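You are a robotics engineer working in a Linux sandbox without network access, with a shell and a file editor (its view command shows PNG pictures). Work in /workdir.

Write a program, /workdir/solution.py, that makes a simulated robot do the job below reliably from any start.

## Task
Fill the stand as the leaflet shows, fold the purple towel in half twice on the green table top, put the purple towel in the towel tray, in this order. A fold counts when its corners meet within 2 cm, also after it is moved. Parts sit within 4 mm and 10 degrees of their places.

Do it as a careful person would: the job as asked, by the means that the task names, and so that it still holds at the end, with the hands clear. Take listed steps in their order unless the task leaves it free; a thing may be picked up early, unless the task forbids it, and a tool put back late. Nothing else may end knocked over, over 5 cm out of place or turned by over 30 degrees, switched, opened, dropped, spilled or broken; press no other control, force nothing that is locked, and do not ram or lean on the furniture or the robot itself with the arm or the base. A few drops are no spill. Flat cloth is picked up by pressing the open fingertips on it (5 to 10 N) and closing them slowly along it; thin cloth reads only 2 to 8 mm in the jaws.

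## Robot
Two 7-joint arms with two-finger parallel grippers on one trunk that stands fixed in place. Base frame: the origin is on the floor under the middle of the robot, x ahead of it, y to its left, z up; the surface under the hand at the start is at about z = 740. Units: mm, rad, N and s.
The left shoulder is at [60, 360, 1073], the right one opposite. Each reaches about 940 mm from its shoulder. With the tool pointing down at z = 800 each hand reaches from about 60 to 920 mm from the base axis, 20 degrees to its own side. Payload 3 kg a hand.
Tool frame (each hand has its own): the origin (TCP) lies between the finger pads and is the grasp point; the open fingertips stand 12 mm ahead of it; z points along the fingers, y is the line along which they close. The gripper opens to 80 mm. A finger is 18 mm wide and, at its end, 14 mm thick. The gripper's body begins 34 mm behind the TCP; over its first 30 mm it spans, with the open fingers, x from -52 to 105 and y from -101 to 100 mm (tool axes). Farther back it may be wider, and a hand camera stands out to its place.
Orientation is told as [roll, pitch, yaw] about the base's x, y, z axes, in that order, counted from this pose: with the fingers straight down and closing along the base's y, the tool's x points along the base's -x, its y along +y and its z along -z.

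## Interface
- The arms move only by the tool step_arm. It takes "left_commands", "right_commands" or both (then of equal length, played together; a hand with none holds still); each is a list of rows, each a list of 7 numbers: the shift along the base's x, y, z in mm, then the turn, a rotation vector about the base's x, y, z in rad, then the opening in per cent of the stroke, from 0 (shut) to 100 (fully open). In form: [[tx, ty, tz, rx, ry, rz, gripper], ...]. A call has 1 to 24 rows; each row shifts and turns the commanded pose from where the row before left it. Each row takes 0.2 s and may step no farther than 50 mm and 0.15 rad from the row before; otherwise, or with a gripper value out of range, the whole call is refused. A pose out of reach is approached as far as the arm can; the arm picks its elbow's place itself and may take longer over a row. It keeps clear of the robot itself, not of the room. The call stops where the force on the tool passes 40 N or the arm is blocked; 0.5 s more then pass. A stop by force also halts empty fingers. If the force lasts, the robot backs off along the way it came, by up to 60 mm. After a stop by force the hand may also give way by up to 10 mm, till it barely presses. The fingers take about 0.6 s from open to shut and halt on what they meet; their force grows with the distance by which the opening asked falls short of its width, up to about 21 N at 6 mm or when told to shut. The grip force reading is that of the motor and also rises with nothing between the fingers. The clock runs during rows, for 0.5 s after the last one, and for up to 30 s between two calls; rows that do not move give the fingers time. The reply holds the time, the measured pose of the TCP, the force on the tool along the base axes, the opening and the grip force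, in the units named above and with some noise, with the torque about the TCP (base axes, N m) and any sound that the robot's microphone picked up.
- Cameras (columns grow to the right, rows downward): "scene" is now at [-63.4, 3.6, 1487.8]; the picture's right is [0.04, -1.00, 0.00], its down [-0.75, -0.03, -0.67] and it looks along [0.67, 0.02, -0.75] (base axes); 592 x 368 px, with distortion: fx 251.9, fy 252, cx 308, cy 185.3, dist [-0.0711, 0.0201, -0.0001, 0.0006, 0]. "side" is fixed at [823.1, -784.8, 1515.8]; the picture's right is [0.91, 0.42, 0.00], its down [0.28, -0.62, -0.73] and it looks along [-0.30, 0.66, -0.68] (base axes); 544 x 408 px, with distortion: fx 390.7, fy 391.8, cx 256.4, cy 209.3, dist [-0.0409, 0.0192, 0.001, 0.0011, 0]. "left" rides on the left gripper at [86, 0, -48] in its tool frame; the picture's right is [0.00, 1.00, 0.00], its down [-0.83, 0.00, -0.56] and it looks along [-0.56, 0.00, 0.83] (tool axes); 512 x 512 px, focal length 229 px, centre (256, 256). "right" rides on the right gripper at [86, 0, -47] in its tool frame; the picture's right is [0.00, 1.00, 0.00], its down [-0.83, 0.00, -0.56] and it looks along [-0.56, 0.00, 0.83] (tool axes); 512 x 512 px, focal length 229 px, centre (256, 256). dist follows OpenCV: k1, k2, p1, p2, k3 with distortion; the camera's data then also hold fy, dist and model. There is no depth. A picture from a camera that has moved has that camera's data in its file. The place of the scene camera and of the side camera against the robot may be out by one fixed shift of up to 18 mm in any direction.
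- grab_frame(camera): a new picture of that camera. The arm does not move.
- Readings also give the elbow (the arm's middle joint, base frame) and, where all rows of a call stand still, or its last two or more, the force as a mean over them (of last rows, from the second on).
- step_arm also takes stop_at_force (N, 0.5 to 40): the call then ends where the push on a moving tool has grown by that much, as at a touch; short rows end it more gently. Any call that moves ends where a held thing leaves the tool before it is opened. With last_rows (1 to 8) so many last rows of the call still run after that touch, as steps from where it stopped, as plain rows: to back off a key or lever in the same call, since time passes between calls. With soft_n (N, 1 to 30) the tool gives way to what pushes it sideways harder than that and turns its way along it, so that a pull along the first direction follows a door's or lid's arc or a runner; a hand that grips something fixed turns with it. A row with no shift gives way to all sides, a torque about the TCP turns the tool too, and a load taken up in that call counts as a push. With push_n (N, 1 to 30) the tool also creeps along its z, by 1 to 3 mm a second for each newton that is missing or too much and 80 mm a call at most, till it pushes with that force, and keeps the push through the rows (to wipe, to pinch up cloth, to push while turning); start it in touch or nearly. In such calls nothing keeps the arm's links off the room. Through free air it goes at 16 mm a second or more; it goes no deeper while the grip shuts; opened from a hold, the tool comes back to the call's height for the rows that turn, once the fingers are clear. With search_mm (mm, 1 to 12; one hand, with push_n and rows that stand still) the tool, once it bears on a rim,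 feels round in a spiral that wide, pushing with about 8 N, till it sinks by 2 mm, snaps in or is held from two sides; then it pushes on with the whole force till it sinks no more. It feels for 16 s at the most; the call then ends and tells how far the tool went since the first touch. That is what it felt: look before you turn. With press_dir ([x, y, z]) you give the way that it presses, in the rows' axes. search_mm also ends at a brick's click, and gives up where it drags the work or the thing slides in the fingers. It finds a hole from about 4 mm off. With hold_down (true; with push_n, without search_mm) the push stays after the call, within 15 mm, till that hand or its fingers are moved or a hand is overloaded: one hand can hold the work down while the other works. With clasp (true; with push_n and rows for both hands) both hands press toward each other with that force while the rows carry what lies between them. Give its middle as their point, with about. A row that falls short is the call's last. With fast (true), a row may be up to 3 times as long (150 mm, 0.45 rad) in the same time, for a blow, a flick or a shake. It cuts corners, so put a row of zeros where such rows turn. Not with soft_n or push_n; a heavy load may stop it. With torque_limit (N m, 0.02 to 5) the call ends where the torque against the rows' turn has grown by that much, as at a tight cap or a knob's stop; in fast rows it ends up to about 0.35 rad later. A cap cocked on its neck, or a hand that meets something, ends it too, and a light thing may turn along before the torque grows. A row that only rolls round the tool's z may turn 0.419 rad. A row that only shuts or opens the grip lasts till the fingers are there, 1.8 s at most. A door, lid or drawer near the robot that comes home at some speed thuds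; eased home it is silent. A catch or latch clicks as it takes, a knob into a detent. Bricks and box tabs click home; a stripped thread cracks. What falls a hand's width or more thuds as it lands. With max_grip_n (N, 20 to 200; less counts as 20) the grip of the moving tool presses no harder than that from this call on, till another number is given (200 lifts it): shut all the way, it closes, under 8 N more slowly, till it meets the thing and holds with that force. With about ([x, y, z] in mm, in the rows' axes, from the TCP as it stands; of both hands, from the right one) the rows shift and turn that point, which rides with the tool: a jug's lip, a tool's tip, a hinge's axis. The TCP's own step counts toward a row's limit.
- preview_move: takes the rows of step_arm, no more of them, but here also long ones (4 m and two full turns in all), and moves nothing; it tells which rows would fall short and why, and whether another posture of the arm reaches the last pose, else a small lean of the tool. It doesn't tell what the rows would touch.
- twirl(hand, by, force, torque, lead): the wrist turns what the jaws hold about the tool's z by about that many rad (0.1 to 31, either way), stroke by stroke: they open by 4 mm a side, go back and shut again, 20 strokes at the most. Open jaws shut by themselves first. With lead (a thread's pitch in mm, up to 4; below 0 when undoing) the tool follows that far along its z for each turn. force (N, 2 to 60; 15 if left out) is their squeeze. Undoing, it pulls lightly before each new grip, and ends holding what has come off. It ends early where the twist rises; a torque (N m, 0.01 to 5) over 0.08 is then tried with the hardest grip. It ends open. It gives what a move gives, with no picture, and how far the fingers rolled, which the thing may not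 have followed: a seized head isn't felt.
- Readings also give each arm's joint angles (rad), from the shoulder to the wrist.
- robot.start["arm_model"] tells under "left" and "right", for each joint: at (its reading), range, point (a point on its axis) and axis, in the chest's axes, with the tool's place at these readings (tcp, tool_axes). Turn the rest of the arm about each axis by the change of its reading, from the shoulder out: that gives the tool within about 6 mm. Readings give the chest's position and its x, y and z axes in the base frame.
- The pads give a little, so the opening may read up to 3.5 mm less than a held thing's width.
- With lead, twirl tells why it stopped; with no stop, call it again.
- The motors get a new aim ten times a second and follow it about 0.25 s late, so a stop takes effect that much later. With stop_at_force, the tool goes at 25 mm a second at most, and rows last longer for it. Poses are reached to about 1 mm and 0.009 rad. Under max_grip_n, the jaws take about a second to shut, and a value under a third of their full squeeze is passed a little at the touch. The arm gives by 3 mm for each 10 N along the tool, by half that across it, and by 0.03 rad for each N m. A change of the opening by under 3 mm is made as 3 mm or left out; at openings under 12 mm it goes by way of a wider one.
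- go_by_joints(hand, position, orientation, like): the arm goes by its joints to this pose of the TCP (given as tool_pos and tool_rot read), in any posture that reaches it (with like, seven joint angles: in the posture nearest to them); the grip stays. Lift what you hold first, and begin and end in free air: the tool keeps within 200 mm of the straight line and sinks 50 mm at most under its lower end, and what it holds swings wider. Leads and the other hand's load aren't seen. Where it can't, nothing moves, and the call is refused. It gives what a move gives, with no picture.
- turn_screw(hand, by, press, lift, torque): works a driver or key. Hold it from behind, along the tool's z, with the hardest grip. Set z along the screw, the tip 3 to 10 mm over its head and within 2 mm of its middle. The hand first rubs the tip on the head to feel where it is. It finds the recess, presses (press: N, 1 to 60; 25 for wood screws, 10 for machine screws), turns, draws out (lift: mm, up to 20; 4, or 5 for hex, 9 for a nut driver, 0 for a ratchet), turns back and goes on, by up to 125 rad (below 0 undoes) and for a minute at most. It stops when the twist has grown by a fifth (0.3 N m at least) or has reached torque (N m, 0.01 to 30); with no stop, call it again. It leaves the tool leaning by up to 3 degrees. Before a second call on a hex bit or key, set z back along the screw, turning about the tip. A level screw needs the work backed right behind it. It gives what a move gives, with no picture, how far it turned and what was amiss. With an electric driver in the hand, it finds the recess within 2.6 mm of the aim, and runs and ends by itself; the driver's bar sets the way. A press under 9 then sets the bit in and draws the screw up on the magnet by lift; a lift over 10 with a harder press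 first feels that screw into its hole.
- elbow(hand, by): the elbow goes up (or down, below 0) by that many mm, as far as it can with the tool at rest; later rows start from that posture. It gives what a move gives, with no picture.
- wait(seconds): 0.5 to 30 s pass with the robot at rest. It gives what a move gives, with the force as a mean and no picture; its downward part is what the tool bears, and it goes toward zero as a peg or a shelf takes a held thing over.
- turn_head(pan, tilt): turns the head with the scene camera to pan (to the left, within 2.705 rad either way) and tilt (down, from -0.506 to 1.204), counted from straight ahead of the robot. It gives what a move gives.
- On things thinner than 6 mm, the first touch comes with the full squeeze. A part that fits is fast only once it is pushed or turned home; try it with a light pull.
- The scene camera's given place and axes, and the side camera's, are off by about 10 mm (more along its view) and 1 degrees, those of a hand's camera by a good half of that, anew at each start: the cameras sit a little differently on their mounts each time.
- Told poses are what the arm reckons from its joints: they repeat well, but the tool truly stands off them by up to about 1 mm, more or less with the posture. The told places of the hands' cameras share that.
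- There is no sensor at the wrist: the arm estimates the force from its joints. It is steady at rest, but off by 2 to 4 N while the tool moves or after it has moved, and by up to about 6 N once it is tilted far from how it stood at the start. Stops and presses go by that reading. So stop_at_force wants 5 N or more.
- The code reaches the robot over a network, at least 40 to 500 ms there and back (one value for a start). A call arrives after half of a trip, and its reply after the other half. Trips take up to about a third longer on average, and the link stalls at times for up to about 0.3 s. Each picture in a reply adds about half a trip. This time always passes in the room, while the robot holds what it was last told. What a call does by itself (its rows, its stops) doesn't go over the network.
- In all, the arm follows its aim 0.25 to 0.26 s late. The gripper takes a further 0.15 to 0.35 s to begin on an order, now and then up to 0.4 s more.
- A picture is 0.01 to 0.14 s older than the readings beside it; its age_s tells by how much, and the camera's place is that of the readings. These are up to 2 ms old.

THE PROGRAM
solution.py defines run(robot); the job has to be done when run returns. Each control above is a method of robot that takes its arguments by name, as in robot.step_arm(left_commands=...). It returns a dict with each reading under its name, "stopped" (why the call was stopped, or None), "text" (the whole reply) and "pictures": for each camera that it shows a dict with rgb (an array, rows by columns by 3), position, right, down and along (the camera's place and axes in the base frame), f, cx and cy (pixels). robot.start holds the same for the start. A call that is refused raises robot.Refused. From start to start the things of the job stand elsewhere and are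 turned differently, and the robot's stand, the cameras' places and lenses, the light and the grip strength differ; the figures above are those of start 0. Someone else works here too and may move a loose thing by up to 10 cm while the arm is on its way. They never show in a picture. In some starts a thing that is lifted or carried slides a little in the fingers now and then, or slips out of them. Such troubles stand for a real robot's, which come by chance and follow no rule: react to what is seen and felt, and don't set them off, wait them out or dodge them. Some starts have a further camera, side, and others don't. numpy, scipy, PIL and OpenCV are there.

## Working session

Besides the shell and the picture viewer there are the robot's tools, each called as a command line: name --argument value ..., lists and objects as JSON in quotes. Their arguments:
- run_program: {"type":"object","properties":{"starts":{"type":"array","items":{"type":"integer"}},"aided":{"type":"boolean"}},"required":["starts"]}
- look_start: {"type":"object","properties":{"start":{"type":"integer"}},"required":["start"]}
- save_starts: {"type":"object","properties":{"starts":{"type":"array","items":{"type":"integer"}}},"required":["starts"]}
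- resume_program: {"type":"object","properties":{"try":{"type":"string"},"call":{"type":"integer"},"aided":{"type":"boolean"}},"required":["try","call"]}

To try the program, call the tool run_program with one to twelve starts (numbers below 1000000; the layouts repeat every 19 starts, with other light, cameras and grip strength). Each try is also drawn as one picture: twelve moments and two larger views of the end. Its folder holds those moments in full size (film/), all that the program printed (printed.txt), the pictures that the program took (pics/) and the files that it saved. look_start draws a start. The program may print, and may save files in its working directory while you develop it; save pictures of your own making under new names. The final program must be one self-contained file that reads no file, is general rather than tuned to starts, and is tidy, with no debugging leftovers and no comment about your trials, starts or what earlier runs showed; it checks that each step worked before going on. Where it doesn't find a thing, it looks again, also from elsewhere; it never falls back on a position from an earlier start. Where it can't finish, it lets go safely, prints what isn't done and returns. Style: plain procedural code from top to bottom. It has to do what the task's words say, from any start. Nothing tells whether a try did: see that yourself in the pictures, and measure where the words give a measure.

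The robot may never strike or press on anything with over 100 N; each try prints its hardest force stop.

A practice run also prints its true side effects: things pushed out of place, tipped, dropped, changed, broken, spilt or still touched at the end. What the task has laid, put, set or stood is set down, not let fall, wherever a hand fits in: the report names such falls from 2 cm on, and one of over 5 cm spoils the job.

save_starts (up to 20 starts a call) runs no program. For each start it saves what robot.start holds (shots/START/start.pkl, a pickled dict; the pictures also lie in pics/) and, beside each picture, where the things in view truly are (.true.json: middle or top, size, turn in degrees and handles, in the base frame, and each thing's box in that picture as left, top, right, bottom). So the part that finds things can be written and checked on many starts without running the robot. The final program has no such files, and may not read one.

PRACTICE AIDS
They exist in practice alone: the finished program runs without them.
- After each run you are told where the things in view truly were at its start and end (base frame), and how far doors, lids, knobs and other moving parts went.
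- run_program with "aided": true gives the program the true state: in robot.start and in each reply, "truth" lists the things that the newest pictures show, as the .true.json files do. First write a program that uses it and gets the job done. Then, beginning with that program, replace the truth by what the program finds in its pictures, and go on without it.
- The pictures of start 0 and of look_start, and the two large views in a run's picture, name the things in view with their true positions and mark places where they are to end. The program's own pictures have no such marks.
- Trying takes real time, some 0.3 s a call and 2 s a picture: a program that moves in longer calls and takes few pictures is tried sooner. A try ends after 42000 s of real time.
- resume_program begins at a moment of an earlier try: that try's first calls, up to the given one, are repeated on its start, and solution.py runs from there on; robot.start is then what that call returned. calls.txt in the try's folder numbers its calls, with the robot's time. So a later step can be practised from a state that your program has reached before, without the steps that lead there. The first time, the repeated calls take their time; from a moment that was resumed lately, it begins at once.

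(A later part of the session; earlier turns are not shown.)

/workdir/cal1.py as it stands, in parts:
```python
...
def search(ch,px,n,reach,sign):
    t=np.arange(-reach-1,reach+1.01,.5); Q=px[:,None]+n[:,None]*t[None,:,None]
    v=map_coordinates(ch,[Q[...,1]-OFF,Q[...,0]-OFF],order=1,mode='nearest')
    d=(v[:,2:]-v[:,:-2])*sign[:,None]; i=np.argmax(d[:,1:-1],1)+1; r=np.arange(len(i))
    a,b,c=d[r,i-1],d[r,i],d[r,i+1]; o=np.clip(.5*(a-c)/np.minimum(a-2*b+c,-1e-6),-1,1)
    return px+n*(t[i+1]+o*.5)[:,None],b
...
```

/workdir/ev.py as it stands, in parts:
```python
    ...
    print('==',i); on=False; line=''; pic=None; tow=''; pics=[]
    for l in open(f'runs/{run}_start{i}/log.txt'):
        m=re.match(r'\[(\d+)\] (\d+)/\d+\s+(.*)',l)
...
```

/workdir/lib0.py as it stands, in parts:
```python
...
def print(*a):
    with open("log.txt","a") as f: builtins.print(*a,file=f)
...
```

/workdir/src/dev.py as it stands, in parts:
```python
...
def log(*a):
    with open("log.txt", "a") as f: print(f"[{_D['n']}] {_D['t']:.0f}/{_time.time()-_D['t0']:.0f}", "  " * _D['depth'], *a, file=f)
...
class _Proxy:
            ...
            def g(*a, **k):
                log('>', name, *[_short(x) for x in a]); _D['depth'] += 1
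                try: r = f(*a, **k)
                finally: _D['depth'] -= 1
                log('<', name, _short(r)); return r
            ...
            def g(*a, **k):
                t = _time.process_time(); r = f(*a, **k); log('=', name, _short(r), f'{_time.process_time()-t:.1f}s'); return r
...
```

```bash
cd /workdir; python3 ev.py 034 38,39,40,43,45,46,47,48,49,50,53; python3 fe.py 034 39,40,45,47,48,49,50,53; ls runs/034_start50; nproc
```

```text
== 38

 311s [205] p60 open 0.27 148x227 r57: E[] corner Pr+ trail
 351s [219] p62 open 0.2 218x787 r100: Pl !touch+ tip+ LAY-1 !touch
 387s [237] p67 open 0.6 174x446 r54: E[2.88, 2.08] Plr !touch+ LAY1.00
 427s [254] p72 open 0.7 239x411 r118: E[4.80, 2.04] Plr !touch+ LAY1.00
 465s [271] p77 open 0.66 217x423 r118: E[4.68, 2.91] Plr !touch+ LAY1.00 !touch
 503s [288] p82 open 0.66 223x420 r123: corner Pl !touch+ trail
 536s [300] p84 open 0.26 184x634 r50: Pr !touch+ tip+ LAY-1 !touch
 574s [317] p89 open 0.54 155x435 r53: E[3.84, 3.71, 2.60] Plr !touch+ LAY-1.00
 610s [334] p94 open 0.59 164x459 r60: E[4.07, 3.77, 2.82] Plr !touch+ LAY1.00
 648s [351] p99 open 0.55 168x439 r92: E[4.63, 2.48] Plr !touch+ LAY1.00
 687s [368] p104 open 0.56 188x431 r122: corner Pr !touch+ trail
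 723s [380] p106 open 0.24 179x823 r62: Pl !touch Pl !touch+ tip+ LAY-1 !touch
 768s [404] p112 open 0.36 104x430 r20: E[3.55, 3.29, 3.08] Plr !touch+ LAY-1.00 !touch
 806s [421] p117 open 0.77 208x455 r16: E[4.92, 4.88] Plr !touch+ LAY1.00
 845s [438] p122 open 0.96 268x449 r23: E[4.94, 2.65] Plr !touch+ LAY-1.00
 883s [455] p127 open 0.98 269x450 r19: E[4.95, 4.70] Plr !touch+ LAY1.00
== 39

 251s [152] p46 open 0.27 151x223 r54: E[] corner Pr !touch+ trail
 290s [165] p48 open 0.2 179x718 r83: Pl !touch+ tip+ LAY-1
 334s [183] p53 open 0.53 199x420 r138: E[3.83] Plr !touch+ LAY1.00 !touch
 372s [200] p58 open 0.93 269x433 r32: E[4.33, 3.59] Plr !touch+ LAY-1.00
 411s [217] p63 open 0.99 271x452 r11: FOLD1 Plr !touch
 447s [234] p68 open 0.51 137x454 r15: FOLD2 Pr
 482s [252] p73 open 0.27 139x228 r11: CARRY Pr
 522s [272] p79 open 0.27 141x227 r15: MOVED MOVED
== 40

 182s [121] p39 open 0.26 139x221 r38: E[] corner Pr !touch+ trail
 219s [135] p41 open 0.21 236x804 r110: Pl !touch+ tip+ LAY-1
 258s [153] p46 open 0.42 111x471 r71: E[2.96, 2.76] Plr !touch+ LAY1.00 !touch
 301s [170] p51 open 0.5 149x468 r99: E[1.73] Plr !touch Pr !touch+ LAY-1.00 !touch
 355s [194] p57 open 0.49 173x434 r111: E[] corner Pr !touch+ trail
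 384s [206] p59 open 0.22 203x792 r50: Pl+ tip+ LAY-1
 420s [224] p64 open 0.47 190x333 r92: E[3.07] Plr !touch+ LAY-1.00
 458s [241] p69 open 0.65 214x417 r87: E[2.76] Plr !touch+ LAY1.00
 494s [258] p74 open 0.98 275x450 r42: E[4.79, 2.22] Plr !touch+ LAY1.00
 534s [275] p79 open 1.0 275x453 r8: FOLD1 Plr !touch
 566s [291] p84 open 0.51 137x456 r13: FOLD2 Pr
 597s [309] p89 open 0.27 139x228 r10: CARRY Pr
 637s [329] p95 open 0.28 142x222 r12:
== 43

 258s [142] p42 open 0.26 150x220 r53: E[] corner Pr !touch+ trail
 296s [155] p44 open 0.19 161x776 r73: Pl !touch+ tip+ LAY-1
 339s [173] p49 open 0.47 140x461 r87: E[] corner Pr+ trail
 388s [185] p51 open 0.23 174x838 r74: Pl !touch+ tip+ LAY-1
 432s [203] p56 open 0.46 144x485 r114: E[3.74] Plr !touch !left+ LAY1.00 !touch
 477s [221] p61 open 0.96 269x444 r46: E[3.74, 1.92] Plr !touch+ LAY1.00 !touch
 526s [238] p66 open 1.0 274x453 r8: FOLD1 Plr !touch
 590s [256] p71 open 0.33 84x450 r15:
 593s [259] p73 open 0.33 86x451 r11: E[4.94, 4.28, 3.64] Plr !touch !left+ LAY-1.00
 630s [277] p78 open 0.5 143x454 r59: E[4.97, 3.94, 3.63] Plr !touch+ LAY-1.00
 667s [294] p83 open 0.48 136x454 r50: E[4.90, 3.89, 3.81] Plr !touch+ LAY-1.00
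 705s [311] p88 open 0.57 157x451 r31: E[4.87, 4.67, 1.94] Plr !touch+ LAY-1.00
 752s [328] p93 open 0.56 156x470 r42: E[4.87, 4.83, 1.94] Plr !touch+ LAY-1.00
 789s [345] p98 open 0.55 151x470 r54: corner Pr !touch+ trail
 833s [357] p100 open 0.25 160x830 r73: Pl !touch+ tip+ LAY-1 !touch
 876s [374] p105 open 0.55 148x473 r49: E[4.96, 2.65, 2.39] Plr !touch+ LAY-1.00
== 45

 207s [128] p39 open 0.27 157x219 r53: E[] corner Pr !touch+ trail
 244s [141] p41 open 0.26 197x840 r70: Pl !touch+ tip+ LAY-1
 281s [159] p46 open 0.64 182x467 r76: E[3.87, 1.75] Plr !touch+ LAY1.00
 323s [176] p51 open 0.95 267x441 r18: E[4.91, 3.58] Plr !touch+ LAY-1.00
 365s [193] p56 open 1.0 271x454 r8: FOLD1 pv Plr !touch
 398s [210] p61 open 0.52 137x457 r14: FOLD2 Pr
 432s [228] p66 open 0.27 138x228 r16: CARRY Pr
 472s [248] p72 open 0.28 145x227 r11: MOVED MOVED
== 46

 180s [122] p37 open 0.27 152x225 r62: E[] corner Pr !touch+ trail
 219s [136] p39 open 0.22 194x850 r78: Pl !touch+ tip+ LAY-1
 254s [154] p44 open 0.5 143x459 r84: E[3.75] Plr !touch+ LAY1.00
 292s [171] p49 open 0.97 270x449 r43: E[4.72, 1.68] Plr !touch+ LAY1.00
 328s [188] p54 open 0.98 269x450 r29: E[4.64, 3.40, 2.08] Plr !touch+ LAY1.00
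 365s [205] p59 open 1.0 272x453 r9: FOLD1 Plr !touch
 400s [221] p64 open 0.52 135x458 r11: FOLD2 Pr
 431s [239] p69 open 0.26 136x226 r9: CARRY Pr
 468s [259] p75 open 0.27 141x224 r20:
 470s [262] p77 open 0.27 134x233 r18: E[] corner Pr !touch Pr !touch+ trail
 519s [282] p80 open 0.11 294x642 r99: tip- trail
 548s [295] p84 open 0.3 146x263 r53: corner Pl !touch+ trail
 579s [307] p86 open 0.2 213x608 r88: Pr !touch+ tip+ LAY-1
 620s [325] p91 open 0.44 134x390 r67: E[2.64] Plr !touch+ LAY1.00
 660s [342] p96 open 0.48 175x369 r101: E[2.98] Plr !touch+ LAY1.00 !touch
 703s [359] p101 open 0.47 175x374 r106: corner Pr !touch+ trail
 735s [372] p103 open 0.15 110x815 r144: Pl Pl Pl- tip- trail
 769s [397] p110 open 0.37 101x424 r38: corner Pl !touch+ trail
 807s [410] p112 open 0.31 207x714 r90: Pr !touch+ tip+ LAY-1
 844s [427] p117 open 0.61 177x451 r69: E[3.82, 1.84] Plr !touch+ LAY1.00
 883s [444] p122 open 0.97 269x444 r20: E[4.66, 2.66] Plr !touch
== 47

 192s [120] p37 open 0.25 139x219 r43: E[] corner Pr+ trail
 232s [134] p39 open 0.21 239x744 r102: Pl !touch+ tip+ LAY-1
 276s [152] p44 open 0.56 152x456 r81: E[0.73] Plr !touch+ LAY1.00 !touch
 319s [169] p49 open 0.47 136x462 r84: E[] corner Pl+ trail
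 351s [181] p51 open 0.19 221x681 r124: Pr !touch+ tip+ LAY-1
 388s [199] p56 open 0.51 154x461 r90: E[2.98, 2.78] Plr !touch+ LAY1.00 !touch
 425s [216] p61 open 0.91 269x427 r37: E[4.01, 3.49] Plr !touch+ LAY-1.00
 464s [233] p66 open 1.0 273x452 r8: FOLD1 Plr !touch
 503s [249] p71 open 0.51 136x461 r16: FOLD2 Pl
 536s [267] p76 open 0.27 137x233 r10: CARRY Pr
 578s [287] p82 open 0.27 144x232 r9:
== 48

 198s [123] p38 open 0.26 151x214 r48: E[] corner Pr+ trail
 241s [136] p40 open 0.19 166x554 r75: Pl !touch+ tip+ LAY-1
 279s [154] p45 open 0.48 132x449 r56: E[3.30, 3.14] Plr !touch+ LAY1.00
 319s [171] p50 open 0.99 272x452 r12: FOLD1 pv Plr !touch !left
 357s [189] p55 open 0.93 260x448 r29:
 359s [192] p57 open 0.93 262x450 r29: E[4.99, 4.90] Plr !touch !left Pl+ LAY1.00
 420s [216] p63 open 0.97 269x452 r27: E[4.93, 3.84] Plr !touch+ LAY-1.00
 460s [233] p68 open 1.0 274x454 r9: FOLD1 pv Plr !touch
 511s [252] p73 open 0.37 97x460 r21:
 514s [255] p75 open 0.37 97x460 r20: E[4.97, 4.79, 3.85] Plr !touch !left+ LAY1.00 !left
 564s [275] p80 open 0.42 135x409 r64: E[3.34] Plr !touch !left+ LAY1.00 !touch
 604s [293] p85 open 0.45 123x439 r33: E[2.66] Plr !touch !left+ LAY1.00 !touch
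 650s [311] p90 open 0.51 138x453 r20: E[4.93, 4.84, 2.39] Plr !touch+ LAY-1.00
 689s [328] p95 open 0.7 225x434 r124: E[4.77, 3.85, 3.53] Plr !touch !left+ LAY-1.00
 728s [346] p100 open 0.95 267x452 r22: E[4.95, 4.62] Plr !touch+ LAY1.00
 766s [363] p105 open 0.98 270x453 r19: E[4.95, 4.83] Plr !touch+ LAY-1.00
 801s [380] p110 open 1.0 273x453 r8: FOLD1 pv Plr !touch !touch
 847s [399] p115 open 0.39 100x466 r17:
 850s [402] p117 open 0.39 101x466 r18: E[4.79, 2.99] Plr !touch !left !left+ LAY-1.00
== 49

 200s [115] p37 open 0.27 148x211 r39: E[] corner Pr !touch+ trail
 232s [127] p39 open 0.23 180x809 r72: Pl !touch+ tip+ LAY-1
 276s [145] p44 open 0.58 179x420 r100: E[3.81, 3.68] Plr !touch+ LAY-1.00
 316s [162] p49 open 0.61 185x436 r74: E[3.86, 1.40] Plr !touch ! (left hand): the force on the tool passed it+ LAY1.00
 354s [180] p54 open 0.93 264x439 r24: E[4.86] Plr !touch+ LAY-1.00
 392s [197] p59 open 0.99 274x452 r6: FOLD1 pv Plr !touch
 430s [214] p64 open 0.51 135x457 r12: FOLD2 Pl
 466s [232] p69 open 0.27 136x228 r11: CARRY Pr
 512s [253] p75 open 0.27 142x232 r12:
== 50

 212s [117] p37 open 0.26 149x206 r36: E[] corner Pr !touch+ trail
 255s [130] p39 open 0.17 303x803 r205: Pl !touch+ tip+ LAY-1
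 303s [148] p44 open 0.56 191x429 r114: E[3.87, 3.44] Plr !touch+ LAY1.00 !touch
 347s [165] p49 open 0.99 272x449 r8: FOLD1 Plr !touch
 387s [181] p54 open 0.52 137x457 r14: FOLD2 Pr
 424s [199] p59 open 0.26 138x229 r15: CARRY Pr
 470s [219] p65 open 0.28 144x229 r10:
== 53

 196s [116] p38 open 0.25 142x207 r44: E[] corner Pr !touch+ trail
 240s [130] p40 open 0.18 183x673 r29: Pl Pl Pl- tip- trail
 279s [155] p47 open 0.4 146x375 r73: corner Pl !touch+ trail
 316s [167] p49 open 0.18 265x481 r100: Pr Pr Pr- tip- trail
 357s [192] p56 open 0.42 148x379 r68: corner Pr !touch+ trail
 392s [204] p58 open 0.35 200x776 r48: Pl !left Pl !touch+ tip+ LAY-1
 451s [229] p64 open 0.62 179x459 r67: E[] corner Pr+ trail
 485s [242] p66 open 0.27 176x757 r71: Pl !touch+ tip+ LAY-1
 521s [259] p71 open 0.52 152x462 r83: E[3.06] Plr !touch+ LAY1.00 !touch
 562s [276] p76 open 0.93 272x433 r41: E[3.78, 3.57] Plr !touch+ LAY1.00 !touch
 603s [293] p81 open 1.0 274x452 r9: FOLD1 Plr !touch
 644s [309] p86 open 0.51 135x461 r12: FOLD2 Pr
 679s [327] p91 open 0.26 137x229 r8: CARRY Pr
 727s [347] p97 open 0.27 140x228 r8: MOVED MOVED
39 [217] fold_l 137x454 r15 g4.2/4.5>3.8/4.2  [2, 3] d=[0, -3] [1, 0] d=[9, 5]
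39 [234] fold_c 139x228 r11 g10.2>6.7  order [3, 2, 1, 0] along [99, 114, 110, 106] across [68, 64, 73, 65] z [22, 17, 11, 3] MAX 16
39 [252] carry_ 141x227 r15 g12.2>10.6  order [3, 2, 1, 0] along [86, 105, 97, 119] across [61, 58, 79, 49] z [28, 20, 9, 7] MAX 38
40 [275] fold_l 137x456 r13 g4.4/4.4>4.2/4.2  [2, 3] d=[3, -5] [1, 0] d=[1, 6]
40 [291] fold_c 139x228 r10 g7.6>6.8  order [3, 2, 1, 0] along [104, 111, 114, 108] across [62, 67, 68, 66] z [23, 16, 11, 3] MAX 12
40 [309] carry_ 142x222 r12 g12.8>10.4  order [3, 2, 1, 0] along [96, 101, 98, 120] across [54, 63, 85, 58] z [28, 20, 12, 7] MAX 35
45 [193] fold_l 137x457 r14 g4.0/4.0>4.0/4.0  [2, 3] d=[4, -6] [1, 0] d=[8, 6]
45 [210] fold_c 138x228 r16 g8.4>7.2  order [3, 2, 1, 0] along [96, 112, 108, 103] across [60, 64, 76, 69] z [24, 17, 12, 3] MAX 20
45 [228] carry_ 145x227 r11 g14.0>11.2  order [3, 2, 1, 0] along [91, 113, 116, 117] across [59, 55, 77, 70] z [31, 20, 16, 7] MAX 30
47 [233] fold_l 136x461 r16 g5.0/4.2>4.6/3.8  [2, 3] d=[-13, 16] [1, 0] d=[13, -16]
47 [249] fold_c 137x233 r10 g6.6>4.6  order [0, 1, 2, 3] along [104, 115, 116, 99] across [52, 65, 61, 73] z [24, 9, 4, 4] MAX 22
47 [267] carry_ 144x232 r9 g15.4>12.8  order [0, 1, 2, 3] along [94, 117, 112, 104] across [73, 57, 70, 69] z [26, 18, 11, 7] MAX 28
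48 [171] fold_l 260x448 r29 g4.1/6.8>4.0 LEFT  [3, 2] d=[9, 4] [1, 0] d=[7, 7]
48 [233] fold_l 97x460 r21 g4.2/6.0>3.8/3.7  [2, 3] d=[13, -11] [1, 0] d=[16, 10]
48 [380] fold_l 100x466 r17 g8.5/6.6>4.1/6.1  [3, 2] d=[10, -14] [0, 1] d=[18, 14]
49 [197] fold_l 135x457 r12 g4.3/6.6>4.3/3.9  [1, 0] d=[3, 6] [2, 3] d=[8, -4]
49 [214] fold_c 136x228 r11 g10.9>8.2  order [3, 2, 1, 0] along [99, 113, 111, 104] across [60, 64, 70, 66] z [26, 14, 8, 3] MAX 16
49 [232] carry_ 142x232 r12 g14.8>12.1  order [3, 2, 1, 0] along [93, 114, 115, 104] across [53, 53, 71, 68] z [29, 18, 13, 7] MAX 28
50 [165] fold_l 137x457 r14 g3.6/4.2>3.4/3.8  [2, 3] d=[4, -3] [1, 0] d=[9, 4]
50 [181] fold_c 138x229 r15 g8.9>7.4  order [3, 2, 1, 0] along [100, 112, 111, 108] across [63, 66, 74, 65] z [22, 18, 14, 3] MAX 16
50 [199] carry_ 144x229 r10 g14.4>12.3  order [3, 2, 1, 0] along [91, 111, 113, 109] across [51, 50, 74, 64] z [26, 22, 20, 7] MAX 32
53 [293] fold_l 135x461 r12 g4.2/6.9>3.9/3.6  [2, 3] d=[5, -9] [1, 0] d=[6, 9]
53 [309] fold_c 137x229 r8 g7.2>6.6  order [3, 2, 1, 0] along [106, 112, 113, 105] across [64, 69, 70, 64] z [25, 17, 8, 3] MAX 11
53 [327] carry_ 140x228 r8 g12.6>10.2  order [3, 2, 1, 0] along [93, 108, 112, 116] across [67, 65, 72, 58] z [30, 21, 12, 7] MAX 25
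calls.txt
film
film.png
log.txt
pics
pics.pkl
printed.txt
solution.py
2
```

```bash
cd /workdir; awk '/^\[233\]/,/^\[249\]/' runs/034_start47/log.txt | cut -c1-330 | grep -v "pic \|seen" | head -60
```

```text
[233] 464/2473       TOWEL [[323, 221, 744], [598, 223, 752], [597, -234, 743], [320, -224, 743]] open 1.0 top 752.0
[233] 464/2473       rect [466.46  -3.17  -0.  ] [273.29 451.99] 7.9
[233] 464/2473  < spread_towel 
[233] 464/2473  > fold_lengthwise   
[233] 464/2474    = choose_mat [470.   3.   0.] 0.6s
[234] 464/2476    > pinch  {left:[462.7  201.46 755.    -1.33   0.28   0.  ] right:[ 460.92 -208.56  755.      1.82    0.28    0.  ]} 48.00
[235] 470/2484      . 19  l [462.4, 200.4, 780.4] [-1.33  0.28  0.  ] F[-0.1, -0.1, 0.4] g47.7 r [461.3, -208.5, 779.3] [1.81 0.28 0.  ] F[2.9, 0.5, 0.8] g47.7 
[236] 473/2493      . 7 {'stop_at_force': 7, 'max_grip_n': 200} l [462.9, 200.8, 758.2] [-1.33  0.28  0.  ] F[-0.7, 1.1, 2.0] g47.7 r [461.6, -207.8, 758.3] [1.81 0.28 0.  ] F[1.7, 0.2, 2.5] g47.7 STOP stopped in row 7 (left hand): the force on the tool changed by as much as was asked; the commanded pose now lies on the row's li
[237] 474/2505      . 5 {'push_n': 8} l [462.9, 200.6, 757.2] [-1.33  0.28  0.  ] F[-0.1, 1.1, 8.2] g47.7 r [461.6, -208.0, 757.5] [1.81 0.28 0.  ] F[1.7, 0.8, 7.2] g47.7 
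[238] 486/2580      . 12 {'push_n': 8} l [463.3, 200.8, 757.2] [-1.33  0.28  0.  ] F[-0.5, -1.7, 9.8] g5.0 r [461.8, -207.5, 758.6] [ 1.82  0.28 -0.01] F[2.6, 0.7, 10.2] g4.2 
[239] 486/2588      . 1  l [463.3, 200.8, 757.2] [-1.33  0.28  0.  ] F[-0.5, -1.6, 9.6] g5.0 r [461.8, -207.5, 758.6] [ 1.82  0.28 -0.01] F[2.6, 0.7, 10.1] g4.2 
[239] 486/2588    < pinch None
[240] 486/2590       TOWEL [[347, 230, 744], [578, 216, 751], [571, -240, 743], [337, -227, 743]] open 0.91 top 760.0
[240] 486/2590    > lay_layers   {left:<(5, 6)> right:<(5, 6)>} 42.00
[241] 491/2629      . 17  l [614.3, 210.3, 896.2] [-1.57  0.28  1.09] F[-2.7, 2.4, -1.2] g4.8 r [613.9, -203.3, 897.0] [ 1.57  0.27 -1.09] F[2.0, 2.0, -0.4] g3.8 
[242] 494/2660      . 14  l [417.1, 209.0, 780.9] [-1.57  0.28  0.49] F[-0.5, -0.1, 0.2] g4.6 r [417.2, -202.9, 780.0] [ 1.58  0.28 -0.49] F[3.8, 3.5, -0.2] g3.8 
[244] 494/2666         TOWEL [[529, 234, 743], [540, 218, 757], [519, -235, 744], [532, -221, 744]] open 0.47 top 784.0
[244] 494/2666      > release  {left:<(5, 6)> right:<(5, 6)>} [-1.  0.] 42.00
[245] 497/2679        . 4  l [400.0, 209.3, 780.2] [-1.57  0.28  0.49] F[0.5, 0.6, 0.3] g50.4 r [399.7, -203.6, 780.2] [ 1.57  0.28 -0.5 ] F[3.4, 0.3, 0.9] g50.2 
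[246] 499/2683        . 6  l [387.8, 203.1, 874.6] [-1.57  0.28  0.49] F[-0.9, 1.4, -1.0] g50.4 r [388.5, -197.6, 873.9] [ 1.57  0.28 -0.49] F[3.5, 0.6, -1.2] g50.2 
[246] 499/2683      < release None
[246] 499/2683    < lay_layers None
[246] 499/2683  < fold_lengthwise True
[246] 499/2683  > give_up_hold 
[246] 499/2683  < give_up_hold None
[247] 503/2690  . 16  l [519.2, 173.9, 1111.0] [0.   0.3  0.01] F[0.9, -1.2, -2.0] g80.0 r [517.6, -166.8, 1111.1] [0.01 0.3  0.01] F[1.9, -0.5, -1.5] g80.0 
```

```bash
cd /workdir; cat tv.py full.py off.py t8.py t10.py; cat runs/034_start50/printed.txt | head; tail -5 runs/034_start50/calls.txt
```

```text
# tv.py run:start:idx,.. [cols] : merged top views (pictures idx-1, idx) with true corners
from off import *
ims=[]
for a in sys.argv[1].split():
    run,i,sel=a.split(':'); P=runpics(int(i),run); bot,scene=true_scene(int(i)%19)
    for k in map(int,sel.split(',')):
        ps=P[k-1:k+1]; V=views_of(bot,ps); t=[t for p in ps for t in p['truth'] or [] if t['name']=='purple towel']
        C=np.array(t[-1]['own_corners']) if t else np.zeros((0,3)); c=t[-1]['centre'] if t else (500,0)
        x0,x1,y0,y1=c[0]-190,c[0]+190,c[1]-290,c[1]+290
        res=float(sys.argv[3]) if len(sys.argv)>3 else 1.7; u,w=np.meshgrid(np.arange(y1,y0,-res),np.arange(x1,x0,-res)); X=np.dstack([w,u,u*0+747.])
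        L=[cv2.remap(p['pic']['rgb'],project(v,X).astype(np.float32),None,cv2.INTER_CUBIC) for p,v in zip(ps,V)]
        d=[np.where(in_sight(v,project(v,X)),np.linalg.norm(X-v.origin,axis=2),1e9) for v in V]
        im=np.clip(np.where((d[0]<d[1])[...,None],L[0],L[1])*1.5,0,255).astype(np.uint8)
        for n,c in enumerate(C): q=(int((y1-c[1])/res),int((x1-c[0])/res)); cv2.circle(im,q,2,(255,255,0),-1); cv2.putText(im,str(n),q,0,.45,(255,255,0))
        cv2.putText(im,f'{i}:{k}',(4,14),0,.5,(255,255,255)); ims.append(im)
h,w=min(i.shape[0] for i in ims),min(i.shape[1] for i in ims)
tile([i[:h,:w] for i in ims],int(sys.argv[2]) if len(sys.argv)>2 else 4,'v/a.png')
# full.py run:start:idx,.. [cols] [size]: whole pictures
from off import *
ims=[]
for a in sys.argv[1].split():
    run,i,sel=a.split(':'); P=runpics(int(i),run)
    for k in sel.split(','):
        im=np.clip(P[int(k)]['pic']['rgb'][20:440,46:466]*1.35,0,255).astype(np.uint8).copy()
        s=int(sys.argv[3]) if len(sys.argv)>3 else 320; im=cv2.resize(im,(s,s),interpolation=cv2.INTER_AREA)
        cv2.putText(im,f"{run}:{i}:{k} {P[int(k)]['hand'][0]}",(4,14),0,.5,(255,255,255)); ims.append(im)
tile(ims,int(sys.argv[2]) if len(sys.argv)>2 else 4,'v/a.png')
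import sys,time,glob
exec(''.join(open(f).read() for f in sorted(glob.glob('/workdir/src/p[0-9]*.py'))))
from dv import things,runpics,tile,pickle
np.set_printoptions(precision=1,suppress=True,linewidth=170)
NAMES={'beaker':'guest beaker','shampoo':'small shampoo bottle','bath foam':'small bath foam bottle','lotion':'small lotion bottle','soap':'guest soap'}
def new():
    return begin(SimpleNamespace(start={'left_finger_gap':80,'right_finger_gap':80}))
def views_of(bot,P):
    V=[]
    for v in P:
        h=v['hand']
        if 'reply' in v: bot.reply=v['reply']
        else:
            p=v['pic']; r,d,a=(np.array(p[k]) for k in ('right','down','along')); A=np.c_[-.83*d-.56*a,r,-.56*d+.83*a]
            bot.reply={h+'_finger_gap':v.get('gap',80),h+'_tool_pos':p['position']-A@CAMERA_IN_TOOL,h+'_tool_rot':Rotation.from_matrix(A@TOOL_DOWN).as_euler('xyz'),h+'_joint angles':[0]*7}
        if v.get('mount') is not None: bot.mount_error[v['hand']]=v['mount']
        V.append(read_picture(bot,v['hand'],v['pic']))
    return V
def labelimg(v):
    C={GREEN:(60,110,60),WHITE:(255,255,255),WOOD:(140,90,40),PINK:(255,150,170),PURPLE:(140,0,200),ORANGE:(255,70,0),YELLOW:(255,255,0),BLUE:(0,60,255),GREY:(90,90,90)}
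    im=np.zeros(v.colour.shape+(3,),np.uint8)
    for k,c in C.items(): im[v.colour==k]=c
    return im
def tplace(t): return np.r_[t['centre'][:2],np.radians(t['yaw'])]
def true_scene(i):
    bot,scene=new(); T=things(i); c=np.array(T['green table top']['top'][:2])
    scene.table=np.array([c-[360,690],c+[360,690]]); scene.stand.place=tplace(T['guest stand'])
    scene.tray.place=tplace(T['towel tray']) if 'towel tray' in T and 'centre' in T['towel tray'] else np.array([600,-450,-1.57])
    if 'guest stand leaflet' in T:
        p=tplace(T['guest stand leaflet']); p[2]+=np.pi/2; p[:2]-=96*heading(p[2]); scene.leaflet.place=p
    else: scene.leaflet.place=np.array([scene.stand.place[0]+150,scene.stand.place[1]-100,0])
    for p in scene.parts: p.place=tplace(T[NAMES[p.name]])
    return bot,scene
exec(open("off.py").read())
can_follow=lambda *a: True
got={}
def pinch(bot,picks,gap,*a): got['picks']=picks
def lay_layers(bot,scene,ways,gap): got['ways']=ways; scene.crease_side=way_forward(ways)
def travel(*a,**k): pass
def release(*a,**k): pass
def park(*a): pass
def look(*a): pass
def follow_furnishings(*a): pass
def tool_pose(bot,h): return got['picks'][h]
def holding(bot): return ['right']
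def move(*a,**k): return True
def take_hold(*a): return False
def take_corner(*a): return None
_cm=choose_mat
def choose_mat(scene,w,a,b,k):
    t=time.time()
    try: m=_cm(scene,w,a,b,k)
    except Unfinished: out.append('NOROOM'); raise
    got['mat']=m; P=obstacles(scene)[:,:2]; L=turned(P-m[:2],-m[2]); ln=(a+b)/2+(b-a)*L[:,0]/w
    out.append(f"({m[0]:.0f} {m[1]:.0f} {np.degrees(m[2]):.0f}) room {np.maximum(np.abs(L[:,0])-w/2,np.abs(L[:,1])-ln/2).min():.0f} {time.time()-t:.1f}s"); return m
def rect(place,size):
    c=np.array([(-1,-1),(1,-1),(1,1),(-1,1),(-1,-1)])*np.array(size)/2
    o=even_outline(placed(np.vstack([np.linspace(a,b,200) for a,b in zip(c,c[1:])]),place))
    return SimpleNamespace(place=np.array(place),size=np.array(size,float),outline=o,corners=[])
for i in range(19):
    bot,scene=true_scene(i); out=[f'{i} front {scene.table[0,0]:.0f}']
    for p in scene.parts: p.place,p.seated,p.lift=seat_of(scene,p),True,6.
    for f in (lambda: lay_by_diagonal(bot,scene,rect((500,0,0),(100,100))),*(lambda l=l: lay_by_edge(bot,scene,SimpleNamespace(lead=l,poses=0,inward=0)) for l in (-1,1))):
        try: f()
        except Unfinished: pass
    try:
      if fold_lengthwise(bot,scene,rect(got['mat'],(274,457))):
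        w=got['ways']; m=got['mat']; f=scene.crease_side; out.append(f"{scene.flipper[0]} f1 {f[0]:.0f} r{abs(w['left'][0,5]):.1f}")
        if fold_crosswise(bot,scene,rect(m,STRIP)):
            if carry_to_tray(bot,scene,rect(np.r_[m[:2]-114*scene.crease_side,m[2]],PACKET)):
                w=got['ways']['right']; out.append(f"fwd {scene.crease_side[0]:.0f} yaws {got['picks']['right'][3]:.1f} {w[0,3]:.1f}")
            else: out.append('NO CARRY')
        else: out.append('NO F2')
      else: out.append('NO F1')
    except Unfinished: pass
    print(*out,sep=' | ')
import re,numpy as np,sys
for i in sys.argv[2].split(','):
    on=False; last={}; out=None
    for l in open(f'runs/{sys.argv[1]}_start{i}/log.txt'):
        s=re.sub(r'\s+',' ',l)
        for h,p,g in re.findall(r' ([lr]) \[([^\]]*)\] \[[^\]]*\] F\[[^\]]*\] g([\d.]+)',s): last[h]=(np.array(eval(p)),float(g))
        if 'TOWEL' in s: C=np.array(eval(s[s.index('[['):s.index(']]')+2]),float); op=s.split('open')[1].split()[0]
        if '> take_trailing_tip' in s: hand='l' if 'left' in s else 'r'; on=True; seen=False
        if on and ' seen ' in s and not seen:
            seen=True; P,g=last[hand]; d=np.linalg.norm(C-P,axis=1); far=np.argmax(d)
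            out=f"{i} {s.split()[0]} {hand} gap {g} nearest corner {d.min():.0f} far: behind {np.linalg.norm((C[far]-P)[:2]):.0f} z {C[far,2]-740:.0f}"
        if on and '< take_trailing_tip' in s:
            on=False; o='l' if hand=='r' else 'r'; out=(out or '')+f" -> {s.split()[-1]} gap {last[o][1]} d {np.linalg.norm(C[:,:2]-last[o][0][:2],axis=1).min():.0f}"
        if out and not on and ('= plan_edges' in s or '> take_corner' in s): print(out,'open',op, 'E' if 'worth' in s else ''); out=None
227 484.4 s step_arm
228 484.9 s grab_frame
229 487.8 s step_arm
230 488.2 s grab_frame
231 491.8 s step_arm
```

```bash
cd /workdir; cat > f1.py <<'E'
# f1.py run starts: fold 1: pinch offsets from the true middles (toward B) and what came of them
import sys,re,numpy as np
for run in sys.argv[1].split(','):
  for i in sys.argv[2].split(','):
    try: L=open(f'runs/{run}_start{i}/log.txt').read().split('\n')
    except OSError: continue
    st=0; C=None
    for l in L:
        s=re.sub(r'\s+',' ',l)
        if 'TOWEL' in s: C=np.array(eval(s[s.index('[['):s.index(']]')+2]),float)
        if '> fold_lengthwise' in s: st=1; C0=C; P=None; fw=None
        if st==1 and '. ' in s and 'push_n' in s:
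            m=re.findall(r' ([lr]) \[([^\]]*)\] \[([^\]]*)\] F\[[^\]]*\] g([\d.]+)',s); P={h:(np.array(eval(p)),[float(x) for x in r.split()],g) for h,p,r,g in m}
        if st==1 and '> release' in s:
            m=re.search(r'\} \[([^\]]*)\]',s)
            if m: fw=np.array([float(x) for x in m.group(1).split()])
        if st==1 and ' rect ' in s:
            st=0
            if fw is None or not P: continue
            out=f'{run}:{i} lead {fw[0]:+.0f}'
            for h,sg in (('r',-1),('l',1)):
                k=[j for j in range(4) if (C0[j,1]-C0[:,1].mean())*sg>0]; k.sort(key=lambda j:C0[j,:2]@fw)  # B, A
                u=C0[k[0],:2]-C0[k[1],:2]; w=np.linalg.norm(u); u/=w; n=np.array([-u[1],u[0]]); n*=np.sign(n[1])*sg
                off=P[h][0][:2]-C0[k,:2].mean(axis=0); d=C[k[0],:2]-C[k[1],:2]
                psi=P[h][1][0]+sg*np.pi/2-np.arctan(u[1]/u[0])
                out+=f" | {h} w{w:.0f} z{C0[k[0],2]-740:.0f},{C0[k[1],2]-740:.0f} off {off@u:+.1f} in {-off@n:.0f} psi {psi:+.2f} g{P[h][2]} -> d {-d@fw:+.0f} res {-d@fw+2*off@u:+.0f} al {d@n:+.0f}"
            print(out)
E
python3 f1.py 034,029 39,40,45,46,47,48,49,50,53,26,29,24,3,4,20,36; grep -h "spread_towel" runs/034_start{39,47,50}/log.txt | grep ">" ; grep -h NOTE runs/035*/log.txt | cut -c1-600 | head -3
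```

```text
034:39 lead -1 | r w278 z3,3 off +0.4 in 20 psi -0.40 g4.5 -> d +0 res +1 al -3 | l w271 z6,3 off +0.7 in 20 psi -0.45 g4.2 -> d +8 res +10 al +9
034:40 lead -1 | r w276 z3,4 off -0.1 in 21 psi -0.27 g4.4 -> d +3 res +3 al -5 | l w276 z6,3 off -0.0 in 23 psi -0.25 g4.4 -> d +1 res +1 al +6
034:45 lead -1 | r w275 z3,6 off +1.4 in 21 psi -0.22 g4.0 -> d +4 res +7 al -7 | l w272 z7,3 off -2.5 in 18 psi -0.25 g4.0 -> d +8 res +3 al +9
034:46 lead -1 | r w275 z3,3 off -3.3 in 21 psi -0.49 g8.9 -> d +8 res +1 al -7 | l w274 z7,3 off +1.5 in 20 psi -0.47 g4.3 -> d -3 res -0 al +10
034:47 lead -1 | r w277 z3,3 off +2.5 in 22 psi +0.29 g4.2 -> d -14 res -9 al +15 | l w275 z12,4 off +2.6 in 21 psi +0.23 g5.0 -> d +12 res +17 al -16
034:49 lead -1 | r w278 z3,3 off +2.9 in 21 psi +0.26 g6.6 -> d +3 res +9 al +7 | l w273 z6,9 off +1.5 in 22 psi +0.22 g4.3 -> d +7 res +11 al -7
034:50 lead -1 | r w271 z3,4 off +0.5 in 20 psi -0.45 g4.2 -> d +4 res +5 al -4 | l w275 z8,3 off -2.1 in 22 psi -0.39 g3.6 -> d +9 res +5 al +6
034:53 lead -1 | r w271 z3,17 off -4.9 in 19 psi -0.43 g6.9 -> d +5 res -5 al -9 | l w278 z3,5 off -2.2 in 22 psi -0.41 g4.2 -> d +6 res +2 al +9
029:26 lead +1 | r w269 z8,3 off -1.1 in 18 psi -0.00 g4.2 -> d +5 res +3 al -0 | l w271 z5,7 off -2.6 in 21 psi +0.02 g4.2 -> d +7 res +2 al +1
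029:29 lead -1 | r w269 z3,6 off +1.6 in 23 psi -0.02 g4.7 -> d +1 res +4 al -6 | l w270 z3,3 off +2.6 in 21 psi -0.04 g4.6 -> d -4 res +1 al +5
029:3 lead -1 | r w267 z3,3 off +0.6 in 21 psi +0.02 g6.3 -> d +1 res +2 al +6 | l w272 z6,3 off -3.8 in 23 psi +0.02 g7.7 -> d +6 res -2 al -1
029:4 lead -1 | r w272 z3,6 off +1.9 in 20 psi +0.03 g4.3 -> d +3 res +7 al +3 | l w270 z6,3 off +0.1 in 21 psi +0.01 g4.3 -> d +2 res +2 al -2
029:20 lead -1 | r w267 z3,12 off -0.9 in 20 psi +0.01 g4.2 -> d +2 res +0 al +2 | l w272 z8,4 off +1.5 in 20 psi +0.01 g3.8 -> d +5 res +8 al -3
[149] 247/653  > spread_towel  
[117] 187/505  > spread_towel  
[114] 208/546  > spread_towel  
[3] 10/26  . 14  l [380.2, 223.9, 895.8] [-1.05  0.28  0.8 ] F[0.6, -2.7, 1.2] g5.8 r [595.1, -132.4, 901.1] [ 2.09  0.29 -0.79] F[-2.3, 0.0, -2.1] g4.8  NOTE right hand out of reach, approached as far as the arm can: row 8 (row 8: joint 6 at its end (1 is at the shoulder); short by 10.0 mm and 0.0 rad)
[7] 18/50  . 14  l [366.0, 215.1, 884.9] [-1.05  0.    0.81] F[2.2, -0.3, 1.9] g5.8 r [578.8, -140.2, 892.7] [ 2.1   0.   -0.79] F[-0.9, 0.3, -1.5] g4.8  NOTE right hand out of reach, approached as far as the arm can: row 9 (row 9: joint 6 at its end (1 is at the shoulder); short by 11.0 mm and 0.0 rad)
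```

```bash
cd /workdir; python3 full.py "034:50:53,54,58,59 034:47:70,71,75,76" 4 400
```

```text
(no output)
```

View /workdir/v/a.png

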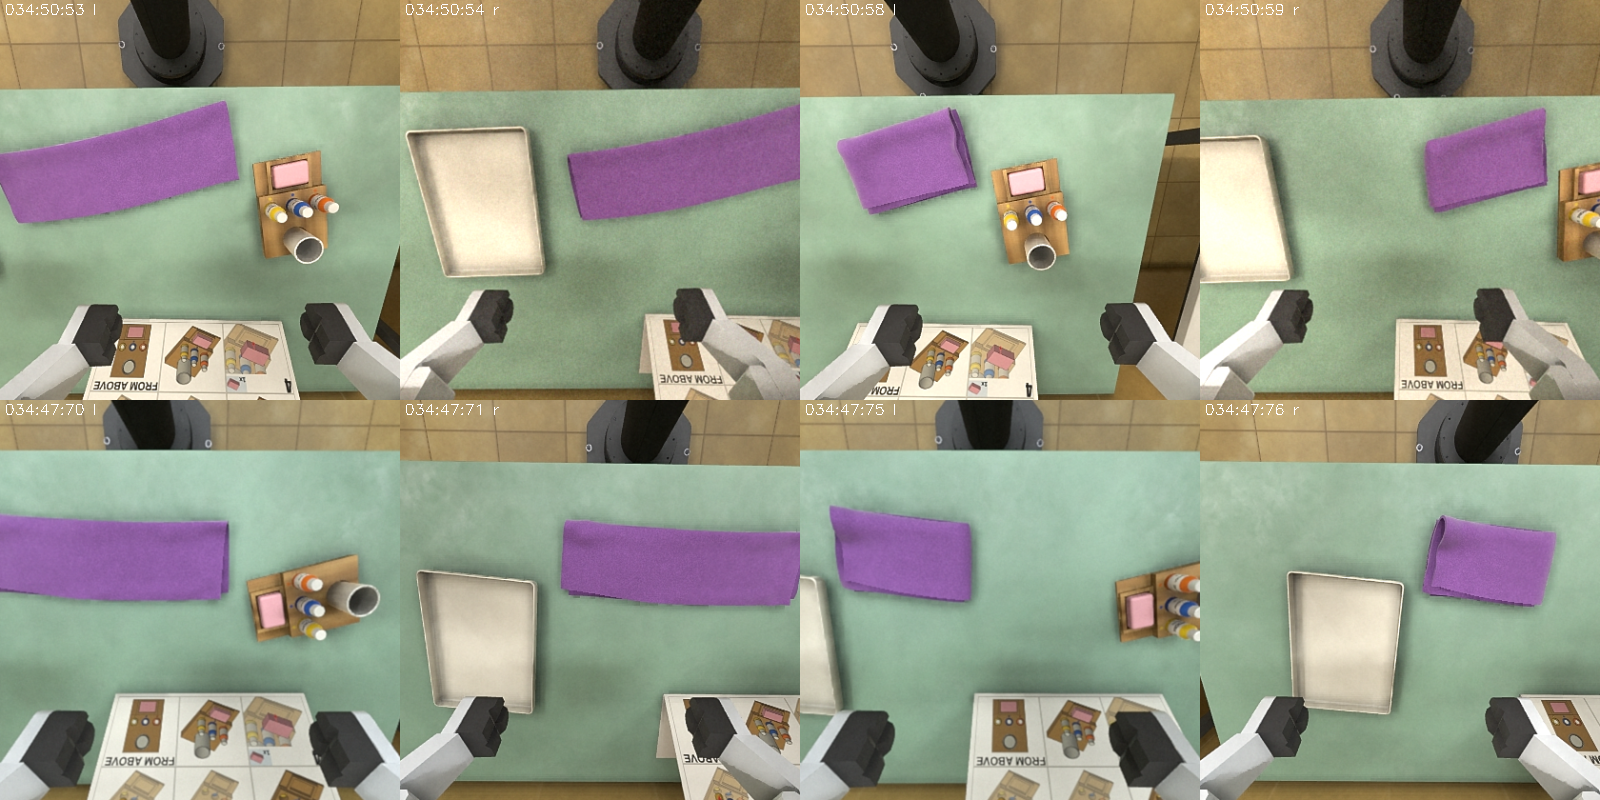

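```bash
cd /workdir; cat > t15.py <<'E'
import re,glob,numpy as np
for f in sorted(glob.glob('runs/034_start*/log.txt')):
    out=[]; op=None; st=None; g={}
    for l in open(f):
        s=re.sub(r'\s+',' ',l)
        for h,v in re.findall(r' ([lr]) \[[^\]]*\] \[[^\]]*\] F\[[^\]]*\] g([\d.]+)',s): g[h]=float(v)
        if 'TOWEL' in s: op=float(s.split('open')[1].split()[0])
        if '> lay_by_edge' in s: st=['E',op]
        if '> lay_by_diagonal' in s: st=['D',op]
        if st and '> lay_between' in s: st.append(f"{g['l']:.1f}/{g['r']:.1f}")
        if st and '> release' in s and len(st)==3: st.append(f">{g['l']:.1f}/{g['r']:.1f}")
        if st and ' rect ' in s and len(st)>=3: out.append(f"{st[0]} {st[1]:.2f} {''.join(st[2:])} {op:.2f}"); st=None
    print(f.split('/')[1][4:],' | '.join(out))
    print('   last',[l[:40] for l in open(f) if l.startswith('[')][-1])
E
python3 t15.py
```

```text
start38 D 0.27 5.8/6.5>5.4/6.5 0.60 | E 0.60 6.1/4.4>4.4/4.4 0.70 | E 0.70 8.5/5.8>8.2/5.4 0.66 | E 0.66 8.2/7.5>8.2/7.5 0.66 | D 0.66 6.8/8.8>6.5/8.2 0.54 | E 0.54 8.2/6.5>7.8/6.1 0.59 | E 0.59 5.4/6.5>5.4/3.4 0.55 | E 0.55 4.8/3.7>4.4/3.4 0.56 | D 0.56 8.2/6.1>7.8/6.1 0.36 | E 0.36 4.4/6.5>4.1/3.7 0.77 | E 0.77 4.1/6.1>4.1/4.1 0.96 | E 0.96 4.1/5.4>4.1/5.4 0.98
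   last [463] 900/4793  mount {'left': array([-7
start39 D 0.27 6.1/7.0>3.8/6.7 0.53 | E 0.53 4.5/5.8>4.2/5.4 0.93 | E 0.93 6.4/4.2>4.2/4.2 0.99
   last [290] 545/2557  mount {'left': array([ 1
start40 D 0.26 4.4/8.8>4.0/8.2 0.42 | E 0.42 7.2/6.4>5.4/4.2 0.50 | E 0.50 6.0/7.4>5.6/7.2 0.49 | D 0.49 6.8/4.8>4.8/5.0 0.47 | E 0.47 6.4/10.2>5.8/10.0 0.65 | E 0.65 4.2/7.0>4.0/4.2 0.98 | E 0.98 4.2/4.4>4.0/4.2 1.00
   last [341] 655/3734  mount {'left': array([  
start43 D 0.26 3.8/4.8>3.2/4.8 0.47 | D 0.47 5.7/6.6>3.6/6.3 0.46 | E 0.46 5.6/4.5>5.5/4.3 0.96 | E 0.96 4.2/4.3>4.1/4.2 1.00 | E 0.33 4.3/11.3>4.2/9.9 0.50 | E 0.50 8.7/9.2>7.7/8.1 0.48 | E 0.48 7.7/7.4>7.1/6.4 0.57 | E 0.57 8.3/7.6>7.8/4.6 0.56 | E 0.56 7.1/9.7>6.3/8.3 0.55 | D 0.55 4.1/3.5>3.8/3.4 0.55
   last [383] 902/5311  mount {'left': array([ 4
start45 D 0.27 2.8/4.4>2.8/4.4 0.64 | E 0.64 4.0/7.6>3.6/4.4 0.95 | E 0.95 6.0/4.0>5.6/4.0 1.00
   last [264] 493/2478  mount {'left': array([-0
start46 D 0.27 4.3/4.6>3.3/4.6 0.50 | E 0.50 4.6/6.9>4.0/6.9 0.97 | E 0.97 5.3/4.3>5.3/4.3 0.98 | E 0.98 5.9/5.9>5.6/5.9 1.00 | D 0.27 2.6/3.6>2.6/3.3 0.44 | E 0.44 6.6/5.6>4.3/5.3 0.48 | E 0.48 5.9/9.2>5.6/8.9 0.47 | D 0.47 4.3/5.3>4.3/4.6 0.61 | E 0.61 6.9/4.3>6.3/4.0 0.97
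   last [449] 901/5636  mount {'left': array([ -
start47 D 0.25 6.6/6.7>6.2/6.6 0.56 | E 0.56 4.2/6.4>3.8/6.4 0.47 | D 0.47 7.7/7.2>6.1/6.9 0.51 | E 0.51 4.5/6.1>4.3/5.8 0.91 | E 0.91 4.5/4.2>4.5/4.0 1.00
   last [299] 595/3277  mount {'left': array([-0
start48 D 0.26 7.4/7.3>6.4/7.1 0.48 | E 0.48 4.4/3.6>4.2/3.6 0.99 | E 0.93 5.6/4.0>5.2/4.0 0.97 | E 0.97 4.2/4.4>4.1/4.0 1.00 | E 0.37 2.3/2.4>0.0/2.3 0.42 | E 0.42 4.6/7.9>4.6/7.0 0.45 | E 0.45 7.4/4.4>7.2/4.3 0.51 | E 0.51 4.1/6.6>4.0/4.7 0.70 | E 0.70 4.0/9.4>4.0/8.5 0.95 | E 0.95 4.0/4.0>4.0/4.0 0.98 | E 0.98 4.1/4.1>4.0/3.8 1.00
   last [418] 900/5206  mount {'left': array([  
start49 D 0.27 4.7/6.6>4.3/6.2 0.58 | E 0.58 8.2/7.0>7.4/5.9 0.61 | E 0.61 7.0/3.9>7.0/3.9 0.93 | E 0.93 4.3/4.3>3.9/4.3 0.99
   last [265] 532/2710  mount {'left': array([ 2
start50 D 0.26 2.5/7.0>2.3/6.8 0.56 | E 0.56 4.0/5.9>3.8/3.4 0.99
   last [231] 492/2487  mount {'left': array([-4
start53 D 0.25 6.6/3.6>4.5/3.3 0.62 | D 0.62 7.8/6.0>6.6/6.0 0.52 | E 0.52 4.5/8.4>4.5/7.8 0.93 | E 0.93 4.8/6.0>4.5/5.7 1.00
   last [363] 751/4161  mount {'left': array([ 3
start55 
   last [39] 57/151  mount {'left': array([ 2.5 
```

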